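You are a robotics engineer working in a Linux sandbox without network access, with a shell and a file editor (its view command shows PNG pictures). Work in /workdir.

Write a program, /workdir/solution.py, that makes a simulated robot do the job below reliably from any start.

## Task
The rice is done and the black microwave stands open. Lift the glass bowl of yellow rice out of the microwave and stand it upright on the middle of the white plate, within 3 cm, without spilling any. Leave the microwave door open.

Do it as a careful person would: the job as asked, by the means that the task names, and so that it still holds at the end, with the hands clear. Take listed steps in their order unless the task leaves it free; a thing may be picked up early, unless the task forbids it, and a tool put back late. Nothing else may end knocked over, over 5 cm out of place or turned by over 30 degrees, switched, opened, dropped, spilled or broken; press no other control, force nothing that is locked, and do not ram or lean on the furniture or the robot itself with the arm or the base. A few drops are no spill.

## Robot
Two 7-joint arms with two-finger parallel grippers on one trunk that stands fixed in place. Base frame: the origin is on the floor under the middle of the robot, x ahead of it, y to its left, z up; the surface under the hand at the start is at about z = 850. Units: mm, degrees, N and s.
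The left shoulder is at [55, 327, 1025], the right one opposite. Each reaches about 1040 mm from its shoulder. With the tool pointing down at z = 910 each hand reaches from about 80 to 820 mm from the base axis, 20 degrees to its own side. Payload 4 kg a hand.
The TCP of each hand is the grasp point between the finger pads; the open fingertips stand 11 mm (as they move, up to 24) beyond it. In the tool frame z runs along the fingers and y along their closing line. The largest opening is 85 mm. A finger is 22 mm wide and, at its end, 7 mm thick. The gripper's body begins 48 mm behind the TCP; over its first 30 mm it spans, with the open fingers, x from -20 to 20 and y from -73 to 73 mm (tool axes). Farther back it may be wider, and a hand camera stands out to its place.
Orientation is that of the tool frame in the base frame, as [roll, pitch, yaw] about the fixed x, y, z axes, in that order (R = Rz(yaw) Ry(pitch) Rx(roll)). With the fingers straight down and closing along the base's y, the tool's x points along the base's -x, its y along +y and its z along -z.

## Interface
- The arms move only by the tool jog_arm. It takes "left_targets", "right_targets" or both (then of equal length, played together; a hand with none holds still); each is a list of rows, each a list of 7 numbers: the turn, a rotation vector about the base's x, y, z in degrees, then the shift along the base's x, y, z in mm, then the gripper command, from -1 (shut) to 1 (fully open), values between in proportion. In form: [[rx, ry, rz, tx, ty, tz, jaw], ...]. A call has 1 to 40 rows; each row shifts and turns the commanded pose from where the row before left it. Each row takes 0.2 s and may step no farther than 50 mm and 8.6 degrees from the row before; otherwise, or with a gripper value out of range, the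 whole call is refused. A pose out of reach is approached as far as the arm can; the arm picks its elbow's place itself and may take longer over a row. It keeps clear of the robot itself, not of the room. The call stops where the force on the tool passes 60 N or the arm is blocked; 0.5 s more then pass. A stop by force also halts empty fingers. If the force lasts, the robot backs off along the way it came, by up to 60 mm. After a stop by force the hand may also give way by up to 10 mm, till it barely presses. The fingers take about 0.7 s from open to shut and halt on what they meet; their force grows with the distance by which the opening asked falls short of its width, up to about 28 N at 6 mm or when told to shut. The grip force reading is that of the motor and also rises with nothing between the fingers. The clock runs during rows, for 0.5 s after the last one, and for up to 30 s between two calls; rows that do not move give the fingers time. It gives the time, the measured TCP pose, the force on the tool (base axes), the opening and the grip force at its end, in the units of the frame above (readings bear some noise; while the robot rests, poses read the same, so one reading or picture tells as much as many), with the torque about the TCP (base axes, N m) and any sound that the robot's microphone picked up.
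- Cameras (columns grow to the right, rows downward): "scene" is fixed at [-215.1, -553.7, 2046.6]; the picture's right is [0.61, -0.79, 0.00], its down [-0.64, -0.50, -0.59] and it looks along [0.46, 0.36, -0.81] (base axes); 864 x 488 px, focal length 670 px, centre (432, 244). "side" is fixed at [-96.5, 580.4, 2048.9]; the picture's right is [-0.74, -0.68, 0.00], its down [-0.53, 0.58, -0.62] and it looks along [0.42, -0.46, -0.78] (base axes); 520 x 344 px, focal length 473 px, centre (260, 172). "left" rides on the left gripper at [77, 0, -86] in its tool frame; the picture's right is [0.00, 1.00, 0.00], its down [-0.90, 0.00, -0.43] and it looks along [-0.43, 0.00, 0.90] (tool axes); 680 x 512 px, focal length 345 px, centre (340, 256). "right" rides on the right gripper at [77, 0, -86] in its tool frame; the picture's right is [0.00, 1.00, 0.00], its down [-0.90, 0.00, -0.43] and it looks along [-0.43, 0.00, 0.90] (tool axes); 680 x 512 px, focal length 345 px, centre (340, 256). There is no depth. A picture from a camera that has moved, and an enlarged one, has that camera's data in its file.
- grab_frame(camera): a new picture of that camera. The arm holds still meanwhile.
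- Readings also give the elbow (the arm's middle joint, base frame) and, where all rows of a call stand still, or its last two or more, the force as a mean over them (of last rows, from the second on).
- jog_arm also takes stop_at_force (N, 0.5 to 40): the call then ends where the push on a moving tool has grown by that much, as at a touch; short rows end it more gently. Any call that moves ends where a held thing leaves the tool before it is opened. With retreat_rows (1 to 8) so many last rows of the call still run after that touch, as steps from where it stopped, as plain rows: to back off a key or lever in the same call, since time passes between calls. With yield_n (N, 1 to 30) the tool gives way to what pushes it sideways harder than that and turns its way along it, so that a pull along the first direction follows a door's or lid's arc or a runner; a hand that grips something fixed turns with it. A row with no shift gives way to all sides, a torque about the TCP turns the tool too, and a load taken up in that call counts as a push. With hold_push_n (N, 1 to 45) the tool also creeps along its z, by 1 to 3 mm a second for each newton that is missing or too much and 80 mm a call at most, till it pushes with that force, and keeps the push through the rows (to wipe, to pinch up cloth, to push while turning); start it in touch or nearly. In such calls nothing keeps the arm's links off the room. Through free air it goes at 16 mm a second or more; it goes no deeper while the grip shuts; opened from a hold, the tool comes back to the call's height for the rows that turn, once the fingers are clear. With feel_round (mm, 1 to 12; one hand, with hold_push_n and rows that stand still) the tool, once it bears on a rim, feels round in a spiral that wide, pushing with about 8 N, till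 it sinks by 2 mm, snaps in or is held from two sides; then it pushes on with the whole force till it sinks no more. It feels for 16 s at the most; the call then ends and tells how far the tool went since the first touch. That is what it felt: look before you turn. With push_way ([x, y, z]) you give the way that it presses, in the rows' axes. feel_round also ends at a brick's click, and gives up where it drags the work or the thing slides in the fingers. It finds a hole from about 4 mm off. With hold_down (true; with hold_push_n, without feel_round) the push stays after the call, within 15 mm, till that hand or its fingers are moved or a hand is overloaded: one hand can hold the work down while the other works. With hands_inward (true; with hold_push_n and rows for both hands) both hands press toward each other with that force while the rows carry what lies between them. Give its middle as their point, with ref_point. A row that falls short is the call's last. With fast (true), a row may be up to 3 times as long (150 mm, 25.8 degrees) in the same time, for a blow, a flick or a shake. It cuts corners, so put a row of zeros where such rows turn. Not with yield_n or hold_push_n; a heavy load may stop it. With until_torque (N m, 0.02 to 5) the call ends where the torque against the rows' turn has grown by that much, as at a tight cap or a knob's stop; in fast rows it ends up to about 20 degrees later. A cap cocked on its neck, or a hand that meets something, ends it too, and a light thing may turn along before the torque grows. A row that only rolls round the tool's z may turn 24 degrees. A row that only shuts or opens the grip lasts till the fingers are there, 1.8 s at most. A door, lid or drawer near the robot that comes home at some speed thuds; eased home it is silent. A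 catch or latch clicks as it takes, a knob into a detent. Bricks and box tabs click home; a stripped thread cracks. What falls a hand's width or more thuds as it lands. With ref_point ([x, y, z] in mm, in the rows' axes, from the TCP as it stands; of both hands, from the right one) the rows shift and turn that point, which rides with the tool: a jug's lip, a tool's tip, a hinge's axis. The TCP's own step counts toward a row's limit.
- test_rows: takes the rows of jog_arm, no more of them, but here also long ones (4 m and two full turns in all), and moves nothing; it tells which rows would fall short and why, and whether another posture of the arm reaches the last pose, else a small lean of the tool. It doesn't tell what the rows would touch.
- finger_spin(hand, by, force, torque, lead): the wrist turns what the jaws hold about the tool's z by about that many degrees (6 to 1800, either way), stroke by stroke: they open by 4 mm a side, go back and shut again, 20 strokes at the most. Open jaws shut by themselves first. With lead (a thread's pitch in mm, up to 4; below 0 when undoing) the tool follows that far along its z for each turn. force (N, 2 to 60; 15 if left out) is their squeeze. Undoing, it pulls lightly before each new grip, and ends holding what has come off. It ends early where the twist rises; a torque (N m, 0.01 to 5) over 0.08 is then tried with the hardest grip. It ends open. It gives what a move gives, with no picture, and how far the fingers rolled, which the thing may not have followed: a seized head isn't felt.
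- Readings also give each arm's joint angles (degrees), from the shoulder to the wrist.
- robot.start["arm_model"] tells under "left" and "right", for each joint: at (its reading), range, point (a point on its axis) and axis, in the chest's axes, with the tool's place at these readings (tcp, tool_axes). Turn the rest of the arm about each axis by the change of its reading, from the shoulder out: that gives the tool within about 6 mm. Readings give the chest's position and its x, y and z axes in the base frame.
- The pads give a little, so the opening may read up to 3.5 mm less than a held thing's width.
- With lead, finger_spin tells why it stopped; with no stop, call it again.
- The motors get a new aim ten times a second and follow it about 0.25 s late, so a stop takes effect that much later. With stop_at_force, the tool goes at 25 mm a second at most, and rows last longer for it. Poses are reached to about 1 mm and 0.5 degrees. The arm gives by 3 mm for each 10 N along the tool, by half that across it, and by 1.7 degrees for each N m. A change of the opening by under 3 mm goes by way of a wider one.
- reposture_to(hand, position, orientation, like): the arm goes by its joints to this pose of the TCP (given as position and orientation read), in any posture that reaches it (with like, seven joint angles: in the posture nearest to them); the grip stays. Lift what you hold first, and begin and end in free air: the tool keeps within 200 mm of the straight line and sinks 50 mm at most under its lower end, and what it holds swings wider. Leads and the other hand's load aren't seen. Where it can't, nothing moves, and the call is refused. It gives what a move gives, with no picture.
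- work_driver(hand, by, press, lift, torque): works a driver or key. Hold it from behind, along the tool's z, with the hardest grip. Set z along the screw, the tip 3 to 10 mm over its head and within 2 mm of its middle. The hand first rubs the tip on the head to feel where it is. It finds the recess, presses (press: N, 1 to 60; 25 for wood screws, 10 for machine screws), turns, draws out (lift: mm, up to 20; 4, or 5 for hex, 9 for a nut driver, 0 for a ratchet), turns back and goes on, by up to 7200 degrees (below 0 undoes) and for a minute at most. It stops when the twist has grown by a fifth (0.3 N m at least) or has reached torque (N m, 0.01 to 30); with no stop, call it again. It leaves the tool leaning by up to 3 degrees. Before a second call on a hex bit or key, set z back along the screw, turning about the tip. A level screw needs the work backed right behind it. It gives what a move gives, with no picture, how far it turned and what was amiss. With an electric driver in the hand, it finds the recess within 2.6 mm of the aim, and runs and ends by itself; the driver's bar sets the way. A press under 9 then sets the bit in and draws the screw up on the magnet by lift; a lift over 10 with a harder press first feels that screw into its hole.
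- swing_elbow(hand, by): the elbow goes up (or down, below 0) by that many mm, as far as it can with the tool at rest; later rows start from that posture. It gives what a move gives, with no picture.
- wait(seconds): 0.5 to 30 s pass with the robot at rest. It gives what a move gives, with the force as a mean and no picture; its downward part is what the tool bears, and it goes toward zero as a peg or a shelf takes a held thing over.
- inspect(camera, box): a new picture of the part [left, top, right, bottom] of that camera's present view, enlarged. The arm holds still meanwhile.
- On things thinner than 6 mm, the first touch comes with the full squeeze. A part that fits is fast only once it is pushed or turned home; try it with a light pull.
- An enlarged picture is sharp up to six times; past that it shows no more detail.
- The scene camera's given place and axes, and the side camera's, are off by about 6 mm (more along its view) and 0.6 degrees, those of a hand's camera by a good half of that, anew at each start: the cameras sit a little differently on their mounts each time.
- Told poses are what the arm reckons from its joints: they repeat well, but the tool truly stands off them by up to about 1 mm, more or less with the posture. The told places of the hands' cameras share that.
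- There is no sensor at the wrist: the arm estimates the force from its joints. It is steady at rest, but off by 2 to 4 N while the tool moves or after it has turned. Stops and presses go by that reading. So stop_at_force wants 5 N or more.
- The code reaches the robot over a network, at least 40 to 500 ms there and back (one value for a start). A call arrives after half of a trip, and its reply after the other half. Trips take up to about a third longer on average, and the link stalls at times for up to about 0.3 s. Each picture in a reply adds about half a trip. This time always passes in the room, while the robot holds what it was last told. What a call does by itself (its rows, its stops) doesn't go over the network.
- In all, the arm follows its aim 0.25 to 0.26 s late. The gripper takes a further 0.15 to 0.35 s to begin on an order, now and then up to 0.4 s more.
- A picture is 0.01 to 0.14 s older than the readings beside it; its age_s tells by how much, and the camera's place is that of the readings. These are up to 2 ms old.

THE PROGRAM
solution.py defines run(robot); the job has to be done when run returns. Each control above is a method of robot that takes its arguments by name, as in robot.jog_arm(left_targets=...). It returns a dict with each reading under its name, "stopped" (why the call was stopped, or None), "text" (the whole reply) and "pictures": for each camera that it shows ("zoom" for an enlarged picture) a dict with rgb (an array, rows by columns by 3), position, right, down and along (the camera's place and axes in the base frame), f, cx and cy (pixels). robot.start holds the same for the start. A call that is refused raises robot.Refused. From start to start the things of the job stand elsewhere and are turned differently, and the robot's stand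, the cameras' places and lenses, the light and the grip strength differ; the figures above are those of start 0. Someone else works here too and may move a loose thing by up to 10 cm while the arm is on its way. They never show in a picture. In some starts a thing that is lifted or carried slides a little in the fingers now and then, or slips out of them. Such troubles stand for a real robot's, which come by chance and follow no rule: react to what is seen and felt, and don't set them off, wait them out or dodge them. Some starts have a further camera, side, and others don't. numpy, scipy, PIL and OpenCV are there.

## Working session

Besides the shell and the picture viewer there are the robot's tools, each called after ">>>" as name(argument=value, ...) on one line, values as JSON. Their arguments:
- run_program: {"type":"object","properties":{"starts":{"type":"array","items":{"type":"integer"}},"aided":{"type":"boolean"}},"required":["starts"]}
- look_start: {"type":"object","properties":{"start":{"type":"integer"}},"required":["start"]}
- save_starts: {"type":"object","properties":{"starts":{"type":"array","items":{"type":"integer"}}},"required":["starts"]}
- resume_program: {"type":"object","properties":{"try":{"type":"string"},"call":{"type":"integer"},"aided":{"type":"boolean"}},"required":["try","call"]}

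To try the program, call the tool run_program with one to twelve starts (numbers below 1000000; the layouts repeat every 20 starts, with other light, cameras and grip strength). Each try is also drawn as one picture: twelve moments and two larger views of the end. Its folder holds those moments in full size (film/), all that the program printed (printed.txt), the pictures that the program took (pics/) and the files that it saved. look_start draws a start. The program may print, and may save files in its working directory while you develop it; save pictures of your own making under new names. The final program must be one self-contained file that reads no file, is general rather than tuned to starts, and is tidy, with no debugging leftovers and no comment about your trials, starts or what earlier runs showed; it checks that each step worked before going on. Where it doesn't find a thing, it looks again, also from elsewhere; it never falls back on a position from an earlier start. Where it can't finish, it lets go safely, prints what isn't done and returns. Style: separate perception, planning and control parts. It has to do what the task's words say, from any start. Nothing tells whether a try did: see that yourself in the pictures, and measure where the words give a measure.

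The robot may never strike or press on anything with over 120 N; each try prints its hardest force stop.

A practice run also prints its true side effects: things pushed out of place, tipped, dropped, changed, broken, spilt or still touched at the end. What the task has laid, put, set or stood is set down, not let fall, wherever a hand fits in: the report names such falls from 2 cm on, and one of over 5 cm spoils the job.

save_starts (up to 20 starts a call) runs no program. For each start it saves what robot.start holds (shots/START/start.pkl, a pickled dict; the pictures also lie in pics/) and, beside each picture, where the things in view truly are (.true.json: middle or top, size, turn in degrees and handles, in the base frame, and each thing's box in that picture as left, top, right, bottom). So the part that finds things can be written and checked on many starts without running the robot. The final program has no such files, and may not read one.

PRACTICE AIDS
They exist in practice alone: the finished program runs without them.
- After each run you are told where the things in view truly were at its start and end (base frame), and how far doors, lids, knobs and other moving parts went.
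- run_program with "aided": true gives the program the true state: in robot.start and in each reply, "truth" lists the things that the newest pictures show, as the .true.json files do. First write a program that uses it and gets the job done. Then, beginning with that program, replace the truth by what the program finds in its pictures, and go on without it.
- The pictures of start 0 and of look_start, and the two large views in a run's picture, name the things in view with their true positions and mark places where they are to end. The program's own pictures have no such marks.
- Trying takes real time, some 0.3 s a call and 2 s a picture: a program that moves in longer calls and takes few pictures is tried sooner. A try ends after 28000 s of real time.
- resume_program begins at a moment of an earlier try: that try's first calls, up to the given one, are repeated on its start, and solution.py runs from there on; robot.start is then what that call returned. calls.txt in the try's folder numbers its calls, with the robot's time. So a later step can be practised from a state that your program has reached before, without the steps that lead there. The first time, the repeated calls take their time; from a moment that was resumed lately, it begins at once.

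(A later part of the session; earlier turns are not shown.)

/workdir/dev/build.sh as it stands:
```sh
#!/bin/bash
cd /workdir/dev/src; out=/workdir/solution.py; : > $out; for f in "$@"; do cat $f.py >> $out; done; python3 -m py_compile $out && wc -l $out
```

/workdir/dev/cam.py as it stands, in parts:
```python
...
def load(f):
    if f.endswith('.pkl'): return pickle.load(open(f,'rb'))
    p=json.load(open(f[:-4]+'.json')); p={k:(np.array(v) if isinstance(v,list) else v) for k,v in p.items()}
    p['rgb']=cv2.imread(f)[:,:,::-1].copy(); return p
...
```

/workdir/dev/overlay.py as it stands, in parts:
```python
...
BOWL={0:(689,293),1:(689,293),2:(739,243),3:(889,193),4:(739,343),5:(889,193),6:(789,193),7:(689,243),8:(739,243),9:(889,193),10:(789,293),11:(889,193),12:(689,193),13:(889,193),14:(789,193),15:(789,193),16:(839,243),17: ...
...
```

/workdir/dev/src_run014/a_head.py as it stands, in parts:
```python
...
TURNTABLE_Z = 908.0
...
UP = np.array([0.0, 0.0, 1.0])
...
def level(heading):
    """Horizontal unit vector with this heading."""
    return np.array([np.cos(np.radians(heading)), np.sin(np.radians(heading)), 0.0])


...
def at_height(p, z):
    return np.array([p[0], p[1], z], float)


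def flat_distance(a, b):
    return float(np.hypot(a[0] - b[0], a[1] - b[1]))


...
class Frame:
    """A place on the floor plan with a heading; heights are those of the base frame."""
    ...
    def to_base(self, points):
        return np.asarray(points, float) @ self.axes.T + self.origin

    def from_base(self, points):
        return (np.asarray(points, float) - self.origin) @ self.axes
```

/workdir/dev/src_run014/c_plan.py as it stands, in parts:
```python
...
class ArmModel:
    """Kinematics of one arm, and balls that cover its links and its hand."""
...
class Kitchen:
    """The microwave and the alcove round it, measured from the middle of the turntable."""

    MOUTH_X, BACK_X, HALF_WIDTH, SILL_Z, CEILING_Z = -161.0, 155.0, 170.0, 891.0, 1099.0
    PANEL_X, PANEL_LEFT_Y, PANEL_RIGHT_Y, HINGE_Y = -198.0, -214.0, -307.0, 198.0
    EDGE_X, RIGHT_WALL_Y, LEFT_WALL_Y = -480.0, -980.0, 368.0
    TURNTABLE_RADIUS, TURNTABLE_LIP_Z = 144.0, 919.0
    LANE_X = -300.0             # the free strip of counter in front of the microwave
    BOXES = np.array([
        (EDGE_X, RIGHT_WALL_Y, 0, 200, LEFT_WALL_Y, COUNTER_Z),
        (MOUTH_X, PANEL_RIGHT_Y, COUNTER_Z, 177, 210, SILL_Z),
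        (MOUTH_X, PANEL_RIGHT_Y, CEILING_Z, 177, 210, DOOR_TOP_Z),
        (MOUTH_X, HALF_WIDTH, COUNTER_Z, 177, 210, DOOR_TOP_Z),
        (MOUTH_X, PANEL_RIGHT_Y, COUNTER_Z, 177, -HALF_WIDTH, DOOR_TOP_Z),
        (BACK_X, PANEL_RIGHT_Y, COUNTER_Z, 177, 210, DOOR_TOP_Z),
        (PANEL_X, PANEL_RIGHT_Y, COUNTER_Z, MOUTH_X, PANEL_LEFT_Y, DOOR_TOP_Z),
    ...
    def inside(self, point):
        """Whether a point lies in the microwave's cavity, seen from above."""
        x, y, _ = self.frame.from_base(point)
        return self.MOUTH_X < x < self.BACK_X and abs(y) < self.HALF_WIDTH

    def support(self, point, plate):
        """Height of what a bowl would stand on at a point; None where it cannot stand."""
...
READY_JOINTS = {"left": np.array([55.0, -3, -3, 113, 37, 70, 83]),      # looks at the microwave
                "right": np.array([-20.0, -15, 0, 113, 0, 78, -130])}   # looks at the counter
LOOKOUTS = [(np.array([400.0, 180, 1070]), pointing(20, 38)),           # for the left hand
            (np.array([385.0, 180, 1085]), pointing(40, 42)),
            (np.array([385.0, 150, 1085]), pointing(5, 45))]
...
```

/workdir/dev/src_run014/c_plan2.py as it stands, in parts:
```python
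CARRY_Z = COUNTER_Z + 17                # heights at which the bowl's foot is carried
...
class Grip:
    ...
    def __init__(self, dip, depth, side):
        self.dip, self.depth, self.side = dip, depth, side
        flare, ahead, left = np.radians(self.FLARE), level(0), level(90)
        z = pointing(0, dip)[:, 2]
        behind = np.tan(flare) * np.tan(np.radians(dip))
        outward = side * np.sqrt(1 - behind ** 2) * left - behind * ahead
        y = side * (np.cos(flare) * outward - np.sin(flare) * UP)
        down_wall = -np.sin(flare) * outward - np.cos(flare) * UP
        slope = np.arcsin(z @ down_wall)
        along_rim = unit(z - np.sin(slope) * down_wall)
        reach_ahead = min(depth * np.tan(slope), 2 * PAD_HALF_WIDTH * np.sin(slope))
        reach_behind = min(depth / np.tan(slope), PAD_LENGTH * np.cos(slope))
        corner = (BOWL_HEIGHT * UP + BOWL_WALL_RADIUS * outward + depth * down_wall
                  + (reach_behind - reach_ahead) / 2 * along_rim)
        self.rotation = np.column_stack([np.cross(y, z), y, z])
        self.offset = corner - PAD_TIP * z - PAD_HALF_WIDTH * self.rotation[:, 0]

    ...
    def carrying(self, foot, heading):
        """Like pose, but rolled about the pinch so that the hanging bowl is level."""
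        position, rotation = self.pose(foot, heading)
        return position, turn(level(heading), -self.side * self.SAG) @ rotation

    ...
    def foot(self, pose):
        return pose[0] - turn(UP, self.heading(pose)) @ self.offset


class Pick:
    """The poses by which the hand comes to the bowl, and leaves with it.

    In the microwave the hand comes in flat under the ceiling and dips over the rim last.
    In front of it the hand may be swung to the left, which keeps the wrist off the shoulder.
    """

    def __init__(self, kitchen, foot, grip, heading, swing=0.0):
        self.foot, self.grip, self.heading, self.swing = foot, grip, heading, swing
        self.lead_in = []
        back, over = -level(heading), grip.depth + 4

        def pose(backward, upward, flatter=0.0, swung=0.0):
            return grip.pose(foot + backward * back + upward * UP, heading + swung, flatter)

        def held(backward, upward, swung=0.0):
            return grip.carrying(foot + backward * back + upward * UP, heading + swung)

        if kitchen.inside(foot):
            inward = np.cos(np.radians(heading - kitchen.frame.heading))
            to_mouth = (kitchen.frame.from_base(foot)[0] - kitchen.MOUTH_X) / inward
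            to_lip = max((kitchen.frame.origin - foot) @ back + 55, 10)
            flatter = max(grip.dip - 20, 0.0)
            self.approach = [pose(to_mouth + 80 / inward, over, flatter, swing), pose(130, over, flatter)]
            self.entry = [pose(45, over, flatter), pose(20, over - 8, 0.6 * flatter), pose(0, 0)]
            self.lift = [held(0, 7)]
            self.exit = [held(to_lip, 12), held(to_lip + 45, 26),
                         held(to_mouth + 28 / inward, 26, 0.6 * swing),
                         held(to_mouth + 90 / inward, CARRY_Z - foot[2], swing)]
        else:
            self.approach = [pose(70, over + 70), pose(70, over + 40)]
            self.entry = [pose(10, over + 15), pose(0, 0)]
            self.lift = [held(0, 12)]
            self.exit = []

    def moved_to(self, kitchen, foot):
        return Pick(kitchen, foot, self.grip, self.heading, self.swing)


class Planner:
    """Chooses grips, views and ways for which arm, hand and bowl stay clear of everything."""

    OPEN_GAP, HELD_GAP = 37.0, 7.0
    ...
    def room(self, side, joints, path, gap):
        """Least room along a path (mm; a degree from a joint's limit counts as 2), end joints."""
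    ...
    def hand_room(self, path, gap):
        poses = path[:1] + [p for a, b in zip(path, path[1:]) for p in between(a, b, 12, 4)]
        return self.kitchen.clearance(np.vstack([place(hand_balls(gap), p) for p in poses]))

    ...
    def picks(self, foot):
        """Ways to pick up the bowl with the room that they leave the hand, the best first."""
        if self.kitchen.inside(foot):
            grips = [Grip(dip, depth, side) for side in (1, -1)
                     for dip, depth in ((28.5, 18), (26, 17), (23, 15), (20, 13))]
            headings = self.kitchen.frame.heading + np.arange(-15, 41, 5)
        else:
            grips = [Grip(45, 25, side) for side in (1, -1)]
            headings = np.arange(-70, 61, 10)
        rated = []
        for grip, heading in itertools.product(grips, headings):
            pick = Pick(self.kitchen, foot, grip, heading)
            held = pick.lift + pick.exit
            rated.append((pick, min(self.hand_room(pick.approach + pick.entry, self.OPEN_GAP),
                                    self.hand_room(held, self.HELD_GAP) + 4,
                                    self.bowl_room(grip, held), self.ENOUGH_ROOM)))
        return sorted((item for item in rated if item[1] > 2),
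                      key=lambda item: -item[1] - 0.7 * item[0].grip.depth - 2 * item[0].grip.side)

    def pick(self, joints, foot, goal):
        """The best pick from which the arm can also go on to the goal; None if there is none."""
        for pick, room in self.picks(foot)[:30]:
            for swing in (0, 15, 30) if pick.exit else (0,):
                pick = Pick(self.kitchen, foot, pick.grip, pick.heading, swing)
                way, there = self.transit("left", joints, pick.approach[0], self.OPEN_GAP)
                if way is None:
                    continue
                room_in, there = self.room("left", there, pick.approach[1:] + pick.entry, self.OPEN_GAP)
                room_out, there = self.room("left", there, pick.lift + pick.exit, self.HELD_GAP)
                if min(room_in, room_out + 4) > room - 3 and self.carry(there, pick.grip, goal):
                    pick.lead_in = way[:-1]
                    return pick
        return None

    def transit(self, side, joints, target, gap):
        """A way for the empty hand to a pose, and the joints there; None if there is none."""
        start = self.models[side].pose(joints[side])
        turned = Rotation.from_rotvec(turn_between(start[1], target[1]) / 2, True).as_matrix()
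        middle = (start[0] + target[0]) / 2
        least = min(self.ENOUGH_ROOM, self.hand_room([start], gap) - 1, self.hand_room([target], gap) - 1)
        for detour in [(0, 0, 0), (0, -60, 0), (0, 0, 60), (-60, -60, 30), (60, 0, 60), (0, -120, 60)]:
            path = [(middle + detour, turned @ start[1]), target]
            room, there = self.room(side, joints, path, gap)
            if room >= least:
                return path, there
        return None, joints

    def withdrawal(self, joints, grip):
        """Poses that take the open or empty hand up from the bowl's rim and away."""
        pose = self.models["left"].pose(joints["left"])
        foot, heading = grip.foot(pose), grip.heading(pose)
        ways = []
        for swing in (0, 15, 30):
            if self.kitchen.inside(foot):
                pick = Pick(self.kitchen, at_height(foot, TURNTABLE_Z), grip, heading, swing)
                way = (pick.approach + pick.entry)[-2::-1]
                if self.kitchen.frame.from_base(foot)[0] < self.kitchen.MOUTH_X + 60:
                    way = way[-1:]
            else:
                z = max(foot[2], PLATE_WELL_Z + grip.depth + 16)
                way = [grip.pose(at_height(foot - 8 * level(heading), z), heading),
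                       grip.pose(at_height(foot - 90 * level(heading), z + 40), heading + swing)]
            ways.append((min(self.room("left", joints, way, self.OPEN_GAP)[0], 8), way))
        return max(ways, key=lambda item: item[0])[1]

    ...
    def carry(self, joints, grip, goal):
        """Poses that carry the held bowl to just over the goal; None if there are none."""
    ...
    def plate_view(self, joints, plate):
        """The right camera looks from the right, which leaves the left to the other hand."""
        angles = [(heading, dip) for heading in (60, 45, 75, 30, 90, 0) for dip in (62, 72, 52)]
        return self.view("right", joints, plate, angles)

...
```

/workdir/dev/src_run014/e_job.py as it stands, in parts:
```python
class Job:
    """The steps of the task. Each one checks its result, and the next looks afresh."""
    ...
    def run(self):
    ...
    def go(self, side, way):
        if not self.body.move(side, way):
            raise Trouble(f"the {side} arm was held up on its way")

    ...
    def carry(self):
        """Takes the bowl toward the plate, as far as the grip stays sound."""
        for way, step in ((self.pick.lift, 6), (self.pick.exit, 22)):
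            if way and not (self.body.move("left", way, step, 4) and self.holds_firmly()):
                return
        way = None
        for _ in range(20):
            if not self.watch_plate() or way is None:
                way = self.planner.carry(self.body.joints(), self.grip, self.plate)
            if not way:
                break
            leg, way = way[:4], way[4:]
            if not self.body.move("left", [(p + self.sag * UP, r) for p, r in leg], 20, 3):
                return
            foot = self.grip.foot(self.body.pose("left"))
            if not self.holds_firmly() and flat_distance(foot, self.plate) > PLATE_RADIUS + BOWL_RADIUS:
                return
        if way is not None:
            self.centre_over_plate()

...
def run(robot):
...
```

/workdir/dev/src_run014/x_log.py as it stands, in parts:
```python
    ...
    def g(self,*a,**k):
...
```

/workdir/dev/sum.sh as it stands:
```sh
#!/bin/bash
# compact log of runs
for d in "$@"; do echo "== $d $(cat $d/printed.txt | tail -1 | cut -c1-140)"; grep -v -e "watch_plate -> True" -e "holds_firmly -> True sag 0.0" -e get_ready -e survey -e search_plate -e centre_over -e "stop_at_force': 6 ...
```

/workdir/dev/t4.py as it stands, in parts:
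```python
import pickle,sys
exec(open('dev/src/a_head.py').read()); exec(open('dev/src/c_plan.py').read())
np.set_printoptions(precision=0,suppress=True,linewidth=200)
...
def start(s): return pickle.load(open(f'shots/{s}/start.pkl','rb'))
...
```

```bash
cd /workdir; python3 - <<'E'
p='dev/src/c_plan2.py'; s=open(p).read()
def rep(a,b):
    global s
    assert s.count(a)==1,a
    s=s.replace(a,b)
rep('''        self.dip, self.depth, self.side = dip, depth, side
''','''        self.dip, self.depth, self.side = dip, depth, side
        self.deep = depth > 20
''')
rep('''    In front of it the hand may be swung to the left, which keeps the wrist off the shoulder.
''','''    In front of it the hand may be swung to the left, which keeps the wrist off the shoulder.
    Far inside, the ceiling allows only a shallow grip. That one just draws the bowl to the
    front of the turntable, where there is room for a deep one.
''')
rep('''        self.lead_in = []
''','''        self.lead_in, self.draws = [], False
''')
rep('''            to_lip = max((kitchen.frame.origin - foot) @ back + 55, 10)
''','''            to_middle = (kitchen.frame.origin - foot) @ back
            front = kitchen.frame.to_base(kitchen.TURNTABLE_FRONT)
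''')
rep('''            self.exit = [held(to_lip, 12), held(to_lip + 45, 26),
                         held(to_mouth + 28 / inward, 26, 0.6 * swing),
                         held(to_mouth + 90 / inward, CARRY_Z - foot[2], swing)]
''','''            self.draws = not grip.deep and flat_distance(foot, front) > 35
            self.exit = [grip.carrying(front + 7 * UP, heading)] if self.draws else [
                held(max(to_middle + 55, 0), 12), held(max(to_middle + 100, 20), 24),
                held(to_mouth + 28 / inward, 24, 0.6 * swing),
                held(to_mouth + 90 / inward, CARRY_Z - foot[2], swing)]
''')
rep('''                     for dip, depth in ((28.5, 18), (26, 17), (23, 15), (20, 13))]''',
'''                     for dip, depth in ((41, 25), (36, 22), (28.5, 18), (26, 17), (23, 15), (20, 13))]''')
rep('''                if min(room_in, room_out + 4) > room - 3 and self.carry(there, pick.grip, goal):
''','''                clear = min(room_in, room_out + 4) > room - 3
                if clear and (pick.draws or self.carry(there, pick.grip, goal)):
''')
rep('''        least = min(self.ENOUGH_ROOM, self.hand_room([start], gap) - 1, self.hand_room([target], gap) - 1)
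''','''        least = min(self.ENOUGH_ROOM, self.room(side, joints, [start], gap)[0] - 2,
                    self.hand_room([target], gap) - 1)
''')
rep('''        for swing in (0, 15, 30):
            if self.kitchen.inside(foot):''','''        for swing in (0, 15, -15, 30, -30):
            if self.kitchen.inside(foot):''')
open(p,'w').write(s)
p='dev/src/c_plan.py'; s=open(p).read()
rep('''    LANE_X = -300.0 ''','''    TURNTABLE_FRONT = (-72.0, -18.0, TURNTABLE_Z)
    LANE_X = -300.0 ''')
open(p,'w').write(s)
p='dev/src/e_job.py'; s=open(p).read()
rep('''        for way, step in ((self.pick.lift, 6), (self.pick.exit, 22)):
            if way and not (self.body.move("left", way, step, 4) and self.holds_firmly()):
                return
''','''        for way, step in ((self.pick.lift, 6), (self.pick.exit, 20 if self.pick.draws else 30)):
            if way and not (self.body.move("left", way, step, 6) and self.holds_firmly()):
                return
        if self.pick.draws:
            return
''')
open(p,'w').write(s)
E
cat > dev/sim.py <<'E'
"""Kinematic dry run of Job with a fake world: python3 dev/sim.py mode first last"""
import sys,pickle,time,json,glob,numpy as np
sys.path.insert(0,'dev')
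exec(''.join(open(f'dev/src/{n}.py').read() for n in 'a_head b_see c_plan c_plan2 d_control e_job'.split()))
from overlay import BOWL
np.set_printoptions(precision=0,suppress=True,linewidth=200)
def plate_of(s):
    for f in glob.glob(f'shots/{s}/pics/*.true.json'):
        for t in json.load(open(f))['things']:
            if t['name']=='side plate' and 'centre' in t: return at_height(t['centre'],856)
    return np.array([BOWL[s][0]-300,BOWL[s][1]-500,856.])
class FB(Body):
    def __init__(s,job): s.job=job; s.J={k:v.copy() for k,v in READY_JOINTS.items()}; s.g={'left':85,'right':85}; s.worst=(99,''); s.reading={'stopped':None}; s.jaw={'left':1,'right':1}
    def pose(s,side): return s.job.models[side].pose(s.J[side])
    def joints(s): return dict(s.J)
    def gap(s,side='left'): return s.g[side]
    def set_gap(s,side,g): s.g[side]=g if g else 6.8
    def move(s,side,path,step=30,step_turn=5,**o):
        if not path: return True
        j=s.job
        if o.get('stop_at_force')==6: path=[(path[0][0]+10*UP,path[0][1])]
        r,J=j.planner.room(side,s.J,path,s.g[side])
        if r<s.worst[0]: s.worst=(r,sys._getframe(1).f_code.co_name+'/'+sys._getframe(2).f_code.co_name)
        if r==-np.inf: return False
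        s.J=J
        if j.grip and s.g['left']<10: f=j.grip.foot(s.pose('left')); j.bowl=at_height(f,j.kitchen.support(f,j.plate) or 850)
        return True
class FJ(Job):
    def __init__(s,n,mode,rng):
        st=pickle.load(open(f'shots/{n}/start.pkl','rb')); s.models={h:ArmModel(st,h) for h in('left','right')}
        s.body=FB(s); s.kitchen=Kitchen(Frame(*BOWL[n])); s.planner=Planner(s.models,s.kitchen); s.grip=s.pick=None; s.sag=0; s.firm_gap=0
        s.true_plate=plate_of(n); s.bowl=np.array([*BOWL[n],908.]); s.mode=mode; s.rng=rng; s.log=[]; s.plate=None
        if 'p' in mode:
            for _ in range(99):
                q=s.true_plate+rng.uniform(40,100)*level(rng.uniform(0,360)); X,Y,_=s.kitchen.frame.from_base(q)
                if X>-400 and (Y<-410 or X<-300) and np.hypot(X+188,Y+780)>150: s.true_plate=q; break
        if 'b' in mode: s.bowl=s.bowl+rng.uniform(30,80)*level(rng.uniform(0,360))
    def get_ready(s): pass
    def survey_microwave(s): s.body.move('left',LOOKOUTS[:1])
    def search_plate(s):
        s.plate=s.true_plate; w=s.planner.plate_view(s.body.joints(),s.plate)
        if w: s.go('right',w)
        else: s.log.append('NOVIEW')
    def watch_plate(s): return True
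    def see_bowl(s,c): return s.bowl.copy()
    def holds_firmly(s): return not('s' in s.mode and len(s.log)<7 and s.rng.random()<0.3)
    def centre_over_plate(s): pass
    def pick_up(s,f):
        t=time.time(); r=Job.pick_up(s,f); p=s.pick
        s.log.append(f"{s.kitchen.frame.from_base(f)[:2]}d{p.grip.dip}h{p.heading:.0f}{'' if p.grip.side>0 else 'R'}w{p.swing}"+(f'({time.time()-t:.0f}s)' if time.time()-t>4 else '') if r else 'X'); return r
def one(a):
    n,mode,seed=a; j=FJ(n,mode,np.random.default_rng(seed*20+n))
    try: j.run(); res='ok'
    except Trouble as e: res=f'FAIL {e} bowl {j.kitchen.frame.from_base(j.bowl)} plate {j.kitchen.frame.from_base(j.true_plate)} J {j.body.J["left"]}'
    return res,f"{n} s{seed} {res} worst {j.body.worst[0]:.0f} {j.body.worst[1]} | {' '.join(j.log)}",j.body.worst[0]
if __name__=='__main__':
    from multiprocessing import Pool
    mode=sys.argv[1]; A=[(n,mode,k) for k in range(int(sys.argv[2]),int(sys.argv[3])) for n in range(20)]
    with Pool(2) as P: R=P.map(one,A,1)
    for res,line,w in R:
        if 'v' in mode or res!='ok' or w<0: print(line[:330])
    print(sum(r[0]=='ok' for r in R),'of',len(R))
E
export OMP_NUM_THREADS=1 OPENBLAS_NUM_THREADS=1; time python3 dev/sim.py v 0 1
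```

```text
0 s0 ok worst -11 withdraw/let_go | [0. 0.]d28.5h25w15 [-74. -19.]d41h35w0
1 s0 ok worst -11 withdraw/let_go | [0. 0.]d28.5h25w15 [-74. -19.]d41h35w0
2 s0 ok worst 2 withdraw/let_go | [0. 0.]d28.5h20w15 [-74. -19.]d41h35w0
3 s0 ok worst 5 carry/run | [0. 0.]d28.5h20w0 [-74. -19.]d41h35w0
4 s0 ok worst -10 withdraw/let_go | [0. 0.]d28.5h25w15 [-74. -19.]d41h35w0
5 s0 ok worst 5 carry/run | [0. 0.]d28.5h20w0 [-74. -19.]d41h35w0
6 s0 ok worst 5 carry/run | [0. 0.]d28.5h20w0 [-74. -19.]d41h35w0
7 s0 ok worst -9 withdraw/let_go | [0. 0.]d28.5h20w15 [-74. -19.]d41h35w0
8 s0 ok worst 2 withdraw/let_go | [0. 0.]d28.5h20w15 [-74. -19.]d41h35w0
9 s0 ok worst 5 carry/run | [0. 0.]d28.5h20w0 [-74. -19.]d41h35w0
10 s0 ok worst 4 withdraw/let_go | [0. 0.]d28.5h20w15 [-74. -19.]d41h35w0
11 s0 ok worst 5 carry/run | [0. 0.]d28.5h20w0 [-74. -19.]d41h35w0
12 s0 ok worst 5 carry/run | [0. 0.]d28.5h20w0 [-74. -19.]d41h35w0
13 s0 ok worst 5 carry/run | [0. 0.]d28.5h20w0 [-74. -19.]d41h35w0
14 s0 ok worst 5 carry/run | [0. 0.]d28.5h20w0 [-74. -19.]d41h35w0
15 s0 ok worst 5 carry/run | [0. 0.]d28.5h20w0 [-74. -19.]d41h35w0
16 s0 ok worst 5 carry/run | [0. 0.]d28.5h20w0 [-74. -19.]d41h35w0
17 s0 ok worst 4 withdraw/let_go | [0. 0.]d28.5h20w15 [-74. -19.]d41h35w0
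18 s0 ok worst 5 carry/run | [0. 0.]d28.5h20w0 [-74. -19.]d41h35w0
19 s0 ok worst -11 withdraw/let_go | [0. 0.]d28.5h25w15 [-74. -19.]d41h35w0
20 of 20
real	0m19.870s
user	0m37.674s
sys	0m0.220s
```

```bash
cd /workdir; python3 - <<'E'
p='dev/src/c_plan2.py'; s=open(p).read()
a=s.index("        back, over = -level(heading)"); b=s.index("    def moved_to(")
s=s[:a]+'''        back, over = -level(heading), grip.depth + 4
        inward = max(np.cos(np.radians(heading - kitchen.frame.heading)), 0.1)
        to_mouth = (kitchen.frame.from_base(foot)[0] - kitchen.MOUTH_X) / inward

        def stop(backward, upward):
            swung = np.interp(backward - to_mouth, (-45, 85), (0, swing))
            return foot + backward * back + upward * UP, heading + swung

        def pose(backward, upward, flatter=0.0):
            return grip.pose(*stop(backward, upward), flatter)

        def held(backward, upward):
            return grip.carrying(*stop(backward, upward))

        if kitchen.inside(foot):
            to_middle = (kitchen.frame.origin - foot) @ back
            front = kitchen.frame.to_base(kitchen.TURNTABLE_FRONT)
            flatter = max(grip.dip - 20, 0.0)
            self.approach = [pose(to_mouth + 80 / inward, over, flatter), pose(130, over, flatter)]
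            self.entry = [pose(45, over, flatter), pose(20, over - 8, 0.6 * flatter), pose(0, 0)]
            self.lift = [held(0, 7)]
            self.draws = not grip.deep and flat_distance(foot, front) > 35
            self.exit = [grip.carrying(front + 7 * UP, heading)] if self.draws else [
                held(max(to_middle + 55, 0), 12), held(max(to_middle + 100, 20), 24),
                held(to_mouth + 28 / inward, 24), held(to_mouth + 90 / inward, CARRY_Z - foot[2])]
        else:
            self.approach = [pose(70, over + 70), pose(70, over + 40)]
            self.entry = [pose(10, over + 15), pose(0, 0)]
            self.lift = [held(0, 12)]
            self.exit = []

'''+s[b:]
open(p,'w').write(s)
E
export OMP_NUM_THREADS=1 OPENBLAS_NUM_THREADS=1; time python3 dev/sim.py v 0 1 | head -9
```

```text
0 s0 ok worst 1 withdraw/let_go | [0. 0.]d28.5h25w15 [-74. -19.]d41h35w0
1 s0 ok worst 1 withdraw/let_go | [0. 0.]d28.5h25w15 [-74. -19.]d41h35w0
2 s0 ok worst 5 carry/run | [0. 0.]d28.5h20w15 [-74. -19.]d41h35w0
3 s0 ok worst 5 carry/run | [0. 0.]d28.5h20w0 [-74. -19.]d41h35w0
4 s0 ok worst 5 carry/run | [0. 0.]d28.5h25w15 [-74. -19.]d41h35w0
5 s0 ok worst 5 carry/run | [0. 0.]d28.5h20w0 [-74. -19.]d41h35w0
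6 s0 ok worst 5 carry/run | [0. 0.]d28.5h20w0 [-74. -19.]d41h35w0
7 s0 ok worst 3 withdraw/let_go | [0. 0.]d28.5h20w15 [-74. -19.]d41h35w0
8 s0 ok worst 5 carry/run | [0. 0.]d28.5h20w15 [-74. -19.]d41h35w0
real	0m19.170s
user	0m36.686s
sys	0m0.160s
```

```bash
cd /workdir; export OMP_NUM_THREADS=1 OPENBLAS_NUM_THREADS=1; time python3 dev/sim.py s 0 4; time python3 dev/sim.py b 0 3
```

```text
80 of 80
1 s0 ok worst -12 withdraw/let_go | [ 53. -17.]d23h15w30 [-74. -19.]d41h35w0
7 s0 ok worst -3 withdraw/let_go | [ 49. -37.]d23h15w15 [-74. -19.]d41h35w0
19 s0 ok worst -11 withdraw/let_go | [ 46. -23.]d23h15w30 [-74. -19.]d41h35w0
8 s1 ok worst -1 withdraw/let_go | [ 54. -48.]d20h5w30 [-74. -19.]d41h35w0
0 s2 ok worst -6 withdraw/let_go | [-23. -62.]d28.5h20w15 [-74. -19.]d41h35w0
1 s2 ok worst -5 withdraw/let_go | [  9. -77.]d26h20w15 [-74. -19.]d41h35w0
19 s2 ok worst -5 withdraw/let_go | [ 27. -53.]d26h20w15 [-74. -19.]d41h35w0
60 of 60
real	2m9.090s
user	4m10.215s
sys	0m0.256s

real	0m58.794s
user	1m55.801s
sys	0m0.268s
```

```bash
cd /workdir; python3 - <<'E'
p='dev/src/c_plan2.py'; s=open(p).read()
def rep(a,b):
    global s
    assert s.count(a)==1,a
    s=s.replace(a,b)
rep("grip.carrying(front + 7 * UP, heading)]","grip.carrying(front + 7 * UP, heading + swing / 2)]")
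rep('''                clear = min(room_in, room_out + 4) > room - 3
                if clear and (pick.draws or self.carry(there, pick.grip, goal)):
''','''                if min(room_in, room_out + 4) > room - 3 and self.can_go_on(there, pick, goal):
''')
rep('''    def transit(self, side''','''    def can_go_on(self, joints, pick, goal):
        if pick.draws:
            return self.room("left", joints, self.withdrawal(joints, pick.grip), self.OPEN_GAP)[0] > 2
        return self.carry(joints, pick.grip, goal) is not None

    def transit(self, side''')
open(p,'w').write(s)
E
export OMP_NUM_THREADS=1 OPENBLAS_NUM_THREADS=1; python3 dev/sim.py v 0 1 | head -5;  python3 dev/sim.py b 0 3;  python3 dev/sim.py ps 0 4; dev/build.sh a_head b_see c_plan c_plan2 d_control e_job x_log
```

```text
0 s0 ok worst 5 carry/run | [0. 0.]d28.5h25w15 [-74. -20.]d41h35w0
1 s0 ok worst 5 carry/run | [0. 0.]d28.5h25w15 [-74. -20.]d41h35w0
2 s0 ok worst 5 carry/run | [0. 0.]d28.5h20w15 [-74. -19.]d41h35w0
3 s0 ok worst 5 carry/run | [0. 0.]d28.5h20w0 [-74. -19.]d41h35w0
4 s0 ok worst 5 carry/run | [0. 0.]d28.5h25w15 [-74. -20.]d41h35w0
1 s0 ok worst -1 carry/run | [ 53. -17.]d23h15w30 [-73. -19.]d41h35w0
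19 s2 ok worst -0 carry/run | [ 27. -53.]d26h20w15 [-74. -19.]d41h35w0
60 of 60
13 s0 FAIL the hand has no room to take the bowl bowl [-303. -205.  850.] plate [-165. -569.  856.] J [60. 31. -8. 96. 59. 69. 41.] worst 5 carry/run | [0. 0.]d28.5h20w0 [-74. -19.]d41h35w0 [-76. -22.]d41h30w0
79 of 80
1189 /workdir/solution.py
```

```bash
cd /workdir; sed -i 's/grips = \[Grip(45, 25, side) for side in (1, -1)\]/grips = [Grip(dip, depth, side) for side in (1, -1) for dip, depth in ((45, 25), (36, 22))]/; s/for pick, room in self.picks(foot)\[:30\]/for pick, room in self.picks(foot)[:40]/' dev/src/c_plan2.py; export OMP_NUM_THREADS=1 OPENBLAS_NUM_THREADS=1; python3 -c "
import sys; sys.path.insert(0,'dev'); import sim
print(sim.one((13,'ps',0))[1])"; dev/build.sh a_head b_see c_plan c_plan2 d_control e_job x_log
```

```text
13 s0 ok worst 5 carry/run | [0. 0.]d28.5h20w0 [-74. -19.]d41h35w0 [-76. -22.]d41h30w0 [-303. -205.]d36h-60w0(5s) [-273. -395.]d36h-50w0
1189 /workdir/solution.py
```

>>> run_program(starts=[20,31,24,32])

```text
start 20: the program ran to its end; ended at 177 s after 103 calls; force stops 0; side effects: none; picture: runs/015_start20/film.png
truly, at the start (base frame, mm): side plate top [322.0, -385.0, 856.0], turned 87.0 degrees; mug middle [501.0, -487.0, 899.0], turned -90.0 degrees; microwave door middle [313.0, 518.0, 997.0], turned to 95.0 degrees (shut 0.0, open 100.0); counter mat middle [676.0, -344.0, 851.0], its own corners [[475.0, -43.0, 851.0], [477.0, -639.0, 851.0], [879.0, -642.0, 851.0], [877.0, -46.0, 851.0]], 100% lying open; side plate middle [322.0, -385.0, 860.0], turned 87.0 degrees; microwave low power button middle [495.0, 59.0, 1043.0], slid to -0.0 (shut 0.0, open 1.0); microwave 1 min button middle [495.0, 52.0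, 994.0], slid to -0.0 (shut 0.0, open 1.0); microwave stop button middle [495.0, 52.0, 961.0], slid to -0.0 (shut 0.0, open 1.0); glass turntable middle [689.0, 293.0, 910.0], turned -90.0 degrees; turntable carrier middle [689.0, 293.0, 899.0], turned to -0.0 degrees (shut 0.0, open 90.0); microwave medium power button middle [495.0, 31.0, 1043.0], slid to -0.0 (shut 0.0, open 1.0); microwave high power button middle [495.0, 3.0, 1043.0], slid to -0.0 (shut 0.0, open 1.0); microwave 10 s button middle [495.0, 10.0, 994.0], slid to -0.0 (shut 0.0, open 1.0); microwave start button middle [495.0, 10.0, 961.0], slid to -0.0 (shut 0.0, open 1.0); microwave middle [681.0, 244.0, 990.0], turned -90.0 degrees
truly, at the end (base frame, mm): glass rice bowl middle [325.0, -386.0, 884.0], turned -132.0 degrees; side plate top [322.0, -385.0, 856.0], turned 87.0 degrees; side plate middle [322.0, -385.0, 860.0], turned 87.0 degrees; mug middle [501.0, -487.0, 899.0], turned -90.0 degrees; microwave high power button middle [495.0, 4.0, 1043.0], slid to -0.0 (shut 0.0, open 1.0); microwave 10 s button middle [495.0, 11.0, 994.0], slid to -0.0 (shut 0.0, open 1.0); microwave start button middle [495.0, 11.0, 961.0], slid to -0.0 (shut 0.0, open 1.0); microwave medium power button middle [495.0, 32.0, 1043.0], slid to -0.0 (shut 0.0, open 1.0); microwave 1 min button middle [495.0, 53.0, 994.0], slid to -0.0 (shut 0.0, open 1.0); microwave stop button middle [495.0, 53.0, 961.0], slid to -0.0 (shut 0.0, open 1.0); microwave low power button middle [495.0, 60.0, 1043.0], slid to -0.0 (shut 0.0, open 1.0); torn sachet corner middle [238.0, -35.0, 639.0], turned -86.0 degrees; counter mat middle [676.0, -344.0, 851.0], its own corners [[475.0, -43.0, 851.0], [477.0, -639.0, 851.0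], [879.0, -642.0, 851.0], [877.0, -46.0, 851.0]], 100% lying open
truly, parts that move: microwave door turns from 0 (shut) to 100 (open) degrees: 95 at the start, 95 to 95 on the way, 95 at the end; microwave low power button slides from 0 (shut) to 1 (open) mm: -0 at the start, -0 to -0 on the way, -0 at the end; microwave 1 min button slides from 0 (shut) to 1 (open) mm: -0 at the start, -0 to -0 on the way, -0 at the end; microwave stop button slides from 0 (shut) to 1 (open) mm: -0 at the start, -0 to -0 on the way, -0 at the end; turntable carrier turns from 0 (shut) to 90 (open) degrees: -0 at the start, -0.1 to 0.5 on the way, -0.1 at the end; microwave medium power button slides from 0 (shut) to 1 (open) mm: -0 at the start, -0 to -0 on the way, -0 at the end; microwave high power button slides from 0 (shut) to 1 (open) mm: -0 at the start, -0 to -0 on the way, -0 at the end; microwave 10 s button slides from 0 (shut) to 1 (open) mm: -0 at the start, -0 to -0 on the way, -0 at the end
Done: the bowl stands on the plate, 3 mm from its middle.

start 31: the program ran to its end; ended at 153 s after 82 calls; force stops 0; side effects: none; picture: runs/015_start31/film.png
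truly, at the start (base frame, mm): glass rice bowl middle [889.0, 193.0, 937.0], turned -90.0 degrees; side plate top [614.0, -354.0, 856.0], turned 7.0 degrees; microwave high power button middle [695.0, -97.0, 1043.0], slid to -0.0 (shut 0.0, open 1.0); microwave door middle [513.0, 418.0, 997.0], turned to 95.0 degrees (shut 0.0, open 100.0); microwave medium power button middle [695.0, -69.0, 1043.0], slid to -0.0 (shut 0.0, open 1.0); microwave 10 s button middle [695.0, -90.0, 994.0], slid to -0.0 (shut 0.0, open 1.0); microwave low power button middle [695.0, -41.0, 1043.0], slid to -0.0 (shut 0.0, open 1.0); microwave start button middle [695.0, -90.0, 961.0], slid to -0.0 (shut 0.0, open 1.0); microwave 1 min button middle [695.0, -48.0, 994.0], slid to -0.0 (shut 0.0, open 1.0); side plate middle [614.0, -354.0, 860.0], turned 7.0 degrees; microwave stop button middle [695.0, -48.0, 961.0], slid to -0.0 (shut 0.0, open 1.0)
truly, at the end (base frame, mm): glass rice bowl middle [613.0, -362.0, 884.0], turned -125.0 degrees; side plate top [614.0, -354.0, 856.0], turned 7.0 degrees; side plate middle [614.0, -354.0, 860.0], turned 7.0 degrees; microwave 10 s button middle [695.0, -90.0, 994.0], slid to -0.0 (shut 0.0, open 1.0); microwave high power button middle [695.0, -97.0, 1043.0], slid to -0.0 (shut 0.0, open 1.0); microwave start button middle [695.0, -90.0, 961.0], slid to -0.0 (shut 0.0, open 1.0); mug middle [701.0, -587.0, 899.0], turned -90.0 degrees; microwave medium power button middle [695.0, -69.0, 1043.0], slid to -0.0 (shut 0.0, open 1.0); microwave 1 min button middle [695.0, -48.0, 994.0], slid to -0.0 (shut 0.0, open 1.0); microwave stop button middle [695.0, -48.0, 961.0], slid to -0.0 (shut 0.0, open 1.0); microwave low power button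 middle [695.0, -41.0, 1043.0], slid to -0.0 (shut 0.0, open 1.0); counter mat middle [875.0, -445.0, 851.0], its own corners [[675.0, -144.0, 851.0], [677.0, -739.0, 851.0], [1079.0, -742.0, 851.0], [1077.0, -146.0, 851.0]], 100% lying open
truly, parts that move: microwave high power button slides from 0 (shut) to 1 (open) mm: -0 at the start, -0 to -0 on the way, -0 at the end; microwave door turns from 0 (shut) to 100 (open) degrees: 95 at the start, 95 to 95 on the way, 95 at the end; microwave medium power button slides from 0 (shut) to 1 (open) mm: -0 at the start, -0 to -0 on the way, -0 at the end; microwave 10 s button slides from 0 (shut) to 1 (open) mm: -0 at the start, -0 to -0 on the way, -0 at the end; microwave low power button slides from 0 (shut) to 1 (open) mm: -0 at the start, -0 to -0 on the way, -0 at the end; microwave start button slides from 0 (shut) to 1 (open) mm: -0 at the start, -0 to -0 on the way, -0 at the end; microwave 1 min button slides from 0 (shut) to 1 (open) mm: -0 at the start, -0 to -0 on the way, -0 at the end; microwave stop button slides from 0 (shut) to 1 (open) mm: -0 at the start, -0 to -0 on the way, -0 at the end
Done: the bowl stands on the plate, 7 mm from its middle.

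start 24: the program ran to its end; ended at 130 s after 83 calls; force stops 0; side effects: none; picture: runs/015_start24/film.png
truly, at the start (base frame, mm): glass rice bowl middle [739.0, 343.0, 937.0], turned -90.0 degrees; side plate top [375.0, -341.0, 856.0], turned 2.0 degrees; mug middle [551.0, -437.0, 899.0], turned -90.0 degrees; side plate middle [375.0, -341.0, 860.0], turned 2.0 degrees; microwave 1 min button middle [545.0, 102.0, 994.0], slid to -0.0 (shut 0.0, open 1.0); microwave low power button middle [545.0, 109.0, 1043.0], slid to -0.0 (shut 0.0, open 1.0); microwave stop button middle [545.0, 102.0, 961.0], slid to -0.0 (shut 0.0, open 1.0); glass turntable middle [739.0, 343.0, 910.0], turned -90.0 degrees; turntable carrier middle [739.0, 343.0, 899.0], turned to -0.0 degrees (shut 0.0, open 90.0); microwave medium power button middle [545.0, 81.0, 1043.0], slid to -0.0 (shut 0.0, open 1.0); counter mat middle [726.0, -294.0, 851.0], its own corners [[525.0, 7.0, 851.0], [527.0, -589.0, 851.0], [929.0, -592.0, 851.0], [927.0, 4.0, 851.0]], 100% lying open; microwave middle [731.0, 294.0, 990.0], turned -90.0 degrees; microwave door middle [363.0, 568.0, 997.0], turned to 95.0 degrees (shut 0.0, open 100.0); microwave 10 s button middle [545.0, 60.0, 994.0], slid to -0.0 (shut 0.0, open 1.0); microwave start button middle [545.0, 60.0, 961.0], slid to -0.0 (shut 0.0, open 1.0); microwave high power button middle [545.0, 53.0, 1043.0], slid to -0.0 (shut 0.0, open 1.0)
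truly, at the end (base frame, mm): glass rice bowl middle [377.0, -341.0, 884.0], turned -138.0 degrees; side plate top [375.0, -341.0, 856.0], turned 2.0 degrees; side plate middle [375.0, -341.0, 860.0], turned 2.0 degrees; mug middle [551.0, -437.0, 899.0], turned -90.0 degrees; microwave high power button middle [545.0, 54.0, 1043.0], slid to -0.0 (shut 0.0, open 1.0); microwave 10 s button middle [545.0, 61.0, 994.0], slid to -0.0 (shut 0.0, open 1.0); microwave start button middle [545.0, 61.0, 961.0], slid to -0.0 (shut 0.0, open 1.0); microwave medium power button middle [545.0, 82.0, 1043.0], slid to -0.0 (shut 0.0, open 1.0); microwave 1 min button middle [545.0, 103.0, 994.0], slid to -0.0 (shut 0.0, open 1.0); microwave stop button middle [545.0, 103.0, 961.0], slid to -0.0 (shut 0.0, open 1.0); microwave low power button middle [545.0, 110.0, 1043.0], slid to -0.0 (shut 0.0, open 1.0); counter mat middle [726.0, -294.0, 851.0], its own corners [[525.0, 7.0, 851.0], [527.0, -589.0, 851.0], [929.0, -592.0, 851.0], [927.0, 4.0, 851.0]], 100% lying open
truly, parts that move: microwave 1 min button slides from 0 (shut) to 1 (open) mm: -0 at the start, -0 to -0 on the way, -0 at the end; microwave low power button slides from 0 (shut) to 1 (open) mm: -0 at the start, -0 to -0 on the way, -0 at the end; microwave stop button slides from 0 (shut) to 1 (open) mm: -0 at the start, -0 to -0 on the way, -0 at the end; turntable carrier turns from 0 (shut) to 90 (open) degrees: -0 at the start, -0.6 to -0 on the way, -0.5 at the end; microwave medium power button slides from 0 (shut) to 1 (open) mm: -0 at the start, -0 to -0 on the way, -0 at the end; microwave door turns from 0 (shut) to 100 (open) degrees: 95 at the start, 95 to 95 on the way, 95 at the end; microwave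 10 s button slides from 0 (shut) to 1 (open) mm: -0 at the start, -0 to -0 on the way, -0 at the end; microwave start button slides from 0 (shut) to 1 (open) mm: -0 at the start, -0 to -0 on the way, -0 at the end
Done: the bowl stands on the plate, 1 mm from its middle.

start 32: the program ran to its end; ended at 142 s after 79 calls; force stops 0; side effects: none; picture: runs/015_start32/film.png
truly, at the start (base frame, mm): glass rice bowl middle [689.0, 193.0, 937.0], turned -90.0 degrees; side plate top [410.0, -298.0, 856.0], turned 54.0 degrees; side plate middle [410.0, -298.0, 860.0], turned 54.0 degrees; microwave door middle [313.0, 418.0, 997.0], turned to 95.0 degrees (shut 0.0, open 100.0); microwave 10 s button middle [495.0, -90.0, 994.0], slid to -0.0 (shut 0.0, open 1.0); counter mat middle [676.0, -444.0, 851.0], its own corners [[475.0, -143.0, 851.0], [477.0, -739.0, 851.0], [879.0, -742.0, 851.0], [877.0, -146.0, 851.0]], 100% lying open; microwave high power button middle [495.0, -97.0, 1043.0], slid to -0.0 (shut 0.0, open 1.0); microwave start button middle [495.0, -90.0, 961.0], slid to -0.0 (shut 0.0, open 1.0); mug middle [501.0, -587.0, 899.0], turned -90.0 degrees; microwave medium power button middle [495.0, -69.0, 1043.0], slid to -0.0 (shut 0.0, open 1.0); microwave 1 min button middle [495.0, -48.0, 994.0], slid to -0.0 (shut 0.0, open 1.0); microwave stop button middle [495.0, -48.0, 961.0], slid to -0.0 (shut 0.0, open 1.0); microwave low power button middle [495.0, -41.0, 1043.0], slid to -0.0 (shut 0.0, open 1.0); glass turntable middle [689.0, 193.0, 910.0], turned -90.0 degrees; turntable carrier middle [689.0, 193.0, 899.0], turned to -0.0 degrees (shut 0.0, open 90.0); microwave middle [681.0, 144.0, 990.0], turned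 -90.0 degrees
truly, at the end (base frame, mm): glass rice bowl middle [408.0, -305.0, 884.0], turned -148.0 degrees; side plate top [410.0, -298.0, 856.0], turned 54.0 degrees; side plate middle [410.0, -298.0, 860.0], turned 54.0 degrees; microwave 10 s button middle [495.0, -89.0, 994.0], slid to -0.0 (shut 0.0, open 1.0); microwave high power button middle [495.0, -97.0, 1043.0], slid to -0.0 (shut 0.0, open 1.0); microwave start button middle [495.0, -89.0, 961.0], slid to -0.0 (shut 0.0, open 1.0); microwave medium power button middle [495.0, -69.0, 1043.0], slid to -0.0 (shut 0.0, open 1.0); microwave 1 min button middle [495.0, -47.0, 994.0], slid to -0.0 (shut 0.0, open 1.0); microwave stop button middle [495.0, -47.0, 961.0], slid to -0.0 (shut 0.0, open 1.0); microwave low power button middle [495.0, -41.0, 1043.0], slid to -0.0 (shut 0.0, open 1.0); mug middle [501.0, -587.0, 899.0], turned -90.0 degrees; torn sachet corner middle [238.0, -135.0, 639.0], turned -86.0 degrees; counter mat middle [676.0, -444.0, 851.0], its own corners [[475.0, -143.0, 851.0], [477.0, -739.0, 851.0], [879.0, -742.0, 851.0], [877.0, -146.0, 851.0]], 100% lying open
truly, parts that move: microwave door turns from 0 (shut) to 100 (open) degrees: 95 at the start, 95 to 95 on the way, 95 at the end; microwave 10 s button slides from 0 (shut) to 1 (open) mm: -0 at the start, -0 to -0 on the way, -0 at the end; microwave high power button slides from 0 (shut) to 1 (open) mm: -0 at the start, -0 to -0 on the way, -0 at the end; microwave start button slides from 0 (shut) to 1 (open) mm: -0 at the start, -0 to -0 on the way, -0 at the end; microwave medium power button slides from 0 (shut) to 1 (open) mm: -0 at the start, -0 to -0 on the way, -0 at the end; microwave 1 min button slides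 from 0 (shut) to 1 (open) mm: -0 at the start, -0 to -0 on the way, -0 at the end; microwave stop button slides from 0 (shut) to 1 (open) mm: -0 at the start, -0 to -0 on the way, -0 at the end; microwave low power button slides from 0 (shut) to 1 (open) mm: -0 at the start, -0 to -0 on the way, -0 at the end
Done: the bowl stands on the plate, 8 mm from its middle.
```

```bash
cd /workdir; rm -rf dev/src_run015; cp -r dev/src dev/src_run015; dev/sum.sh runs/015_start{20,31,24,32}; grep -h "stop_at_force': 6" runs/015_start*/log.txt | cut -c1-95
```

```text
== runs/015_start20 Done: the bowl stands on the plate, 3 mm from its middle.
45.8 #6 b[694.9, 296.1, 908];50.0 #7 b[687.2, 294.3, 908];53.5 #8 b[687.2, 293.2, 908];58.3 #9 b[688.5, 293.7, 908];66.3 #9 pick_up -> True foot [688.5, 293.7, 908] h30 dip26 side1 sw0 gap 5.6;70.0 #11 hf True sag 0.4 gap 5.3/5.6;81.1 #11 let_go -> [614.1, 276.1, 908];81.1 #13 b[619.8, 279.0, 908];84.4 #14 b[619.8, 278.6, 908];87.1 #15 b[620.7, 278.8, 908];92.4 #16 b[619.4, 278.1, 908];100.7 #16 pick_up -> True foot [619.4, 278.1, 908] h30 dip36 side1 sw15 gap 6.4;102.0 #17 hf True sag 1.0 gap 6.4/6.4;105.8 #18 hf False sag 10.5 gap 3.6/6.4;115.5 #18 let_go -> [435.2, 171.0, 850];115.5 #20 b[438.8, 174.4, 850];120.0 #21 b[438.8, 174.7, 850];122.3 #22 b[438.7, 175.2, 850];126.6 #23 b[435.7, 176.6, 850];134.4 #23 pick_up -> True foot [435.7, 176.6, 850] h30 dip45 side1 sw0 gap 6.7;135.8 #24 hf True sag 1.2 gap 6.4/6.7;140.4 #26 hf True sag 0.7 gap 6.4/6.7;144.2 #28 hf True sag 0.4 gap 6.4/6.7;148.7 #30 hf True sag 2.7 gap 5.9/6.7;153.3 #32 hf True sag 3.4 gap 6.4/6.7;158.0 #34 hf True sag 2.7 gap 6.4/6.7;161.6 #36 hf True sag 3.7 gap 6.4/6.7;175.7 #38 let_go -> [314.9, -379.6, 856];175.7 #40 b[326.4, -386.3, 856];

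== runs/015_start31 Done: the bowl stands on the plate, 7 mm from its middle.
62.9 #6 b[892.4, 192.2, 908];67.7 #7 b[889.1, 191.9, 908];70.7 #8 b[890.1, 192.4, 908];75.7 #9 b[889.7, 192.5, 908];83.7 #9 pick_up -> True foot [889.7, 192.5, 908] h20 dip28.5 side1 sw0 gap 6.7;98.1 #11 let_go -> [817.0, 173.3, 908];98.1 #13 b[824.9, 174.5, 908];101.6 #14 b[821.9, 173.4, 908];104.1 #15 b[822.3, 174.0, 908];109.0 #16 b[822.8, 174.4, 908];117.2 #16 pick_up -> True foot [822.8, 174.4, 908] h30 dip36 side1 sw0 gap 6.7;126.3 #20 hf True sag 0.1 gap 5.9/6.7;133.7 #24 hf True sag 0.2 gap 5.9/6.7;137.4 #26 hf False sag 3.4 gap 4.1/6.7;151.6 #28 let_go -> [599.5, -358.3, 856];151.6 #30 b[613.3, -360.5, 856];

== runs/015_start24 Done: the bowl stands on the plate, 1 mm from its middle.
36.5 #6 b[737.9, 344.5, 908];41.1 #7 b[730.0, 340.2, 908];44.1 #8 b[735.7, 342.7, 908];49.2 #9 b[738.7, 343.1, 908];57.0 #9 pick_up -> True foot [738.7, 343.1, 908] h25 dip28.5 side1 sw15 gap 6.8;71.4 #11 let_go -> [666.3, 326.8, 908];71.4 #13 b[665.9, 327.6, 908];74.5 #14 b[665.2, 327.7, 908];77.0 #15 b[667.0, 328.4, 908];81.9 #16 b[669.9, 329.7, 908];90.1 #16 pick_up -> True foot [669.9, 329.7, 908] h35 dip41 side1 sw0 gap 7.2;98.3 #20 hf True sag 0.1 gap 6.1/7.2;105.3 #24 hf True sag 0.4 gap 6.1/7.2;115.4 #30 hf True sag 0.3 gap 6.1/7.2;128.7 #32 let_go -> [366.0, -339.2, 856];128.7 #34 b[373.8, -342.0, 856];

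== runs/015_start32 Done: the bowl stands on the plate, 8 mm from its middle.
50.2 #6 b[695.0, 193.2, 908];54.3 #7 b[678.2, 189.5, 908];57.3 #8 b[689.3, 192.2, 908];62.6 #9 b[688.6, 191.6, 908];70.7 #9 pick_up -> True foot [688.6, 191.6, 908] h20 dip28.5 side1 sw0 gap 6.8;85.6 #11 let_go -> [616.3, 175.4, 908];85.6 #13 b[617.0, 174.9, 908];89.3 #14 b[618.7, 174.5, 908];91.9 #15 b[619.1, 174.7, 908];96.9 #16 b[621.3, 176.4, 908];105.7 #16 pick_up -> True foot [621.3, 176.4, 908] h35 dip41 side1 sw0 gap 7.2;140.8 #28 let_go -> [401.6, -304.2, 856];140.8 #30 b[410.6, -303.6, 856];

73.0 #11 move -> False left {'stop_at_force': 6} [579.2, 323.5, 967.8] stopped in row 7 (left h
108.6 #18 move -> False left {'stop_at_force': 6} [387.5, 204.7, 917.3] stopped in row 6 (left 
169.1 #38 move -> False left {'stop_at_force': 6} [336.9, -325.9, 917.1] stopped in row 10 (lef
63.5 #11 move -> False left {'stop_at_force': 6} [628.1, 371.4, 967.0] stopped in row 8 (left h
122.0 #32 move -> False left {'stop_at_force': 6} [385.2, -284.9, 913.9] stopped in row 8 (left
90.2 #11 move -> False left {'stop_at_force': 6} [789.0, 224.6, 967.4] stopped in row 7 (left h
144.6 #28 move -> False left {'stop_at_force': 6} [605.4, -300.8, 920.5] stopped in row 8 (left
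77.2 #11 move -> False left {'stop_at_force': 6} [588.2, 226.5, 967.5] stopped in row 6 (left h
134.0 #28 move -> False left {'stop_at_force': 6} [416.3, -248.7, 911.6] stopped in row 9 (left
```

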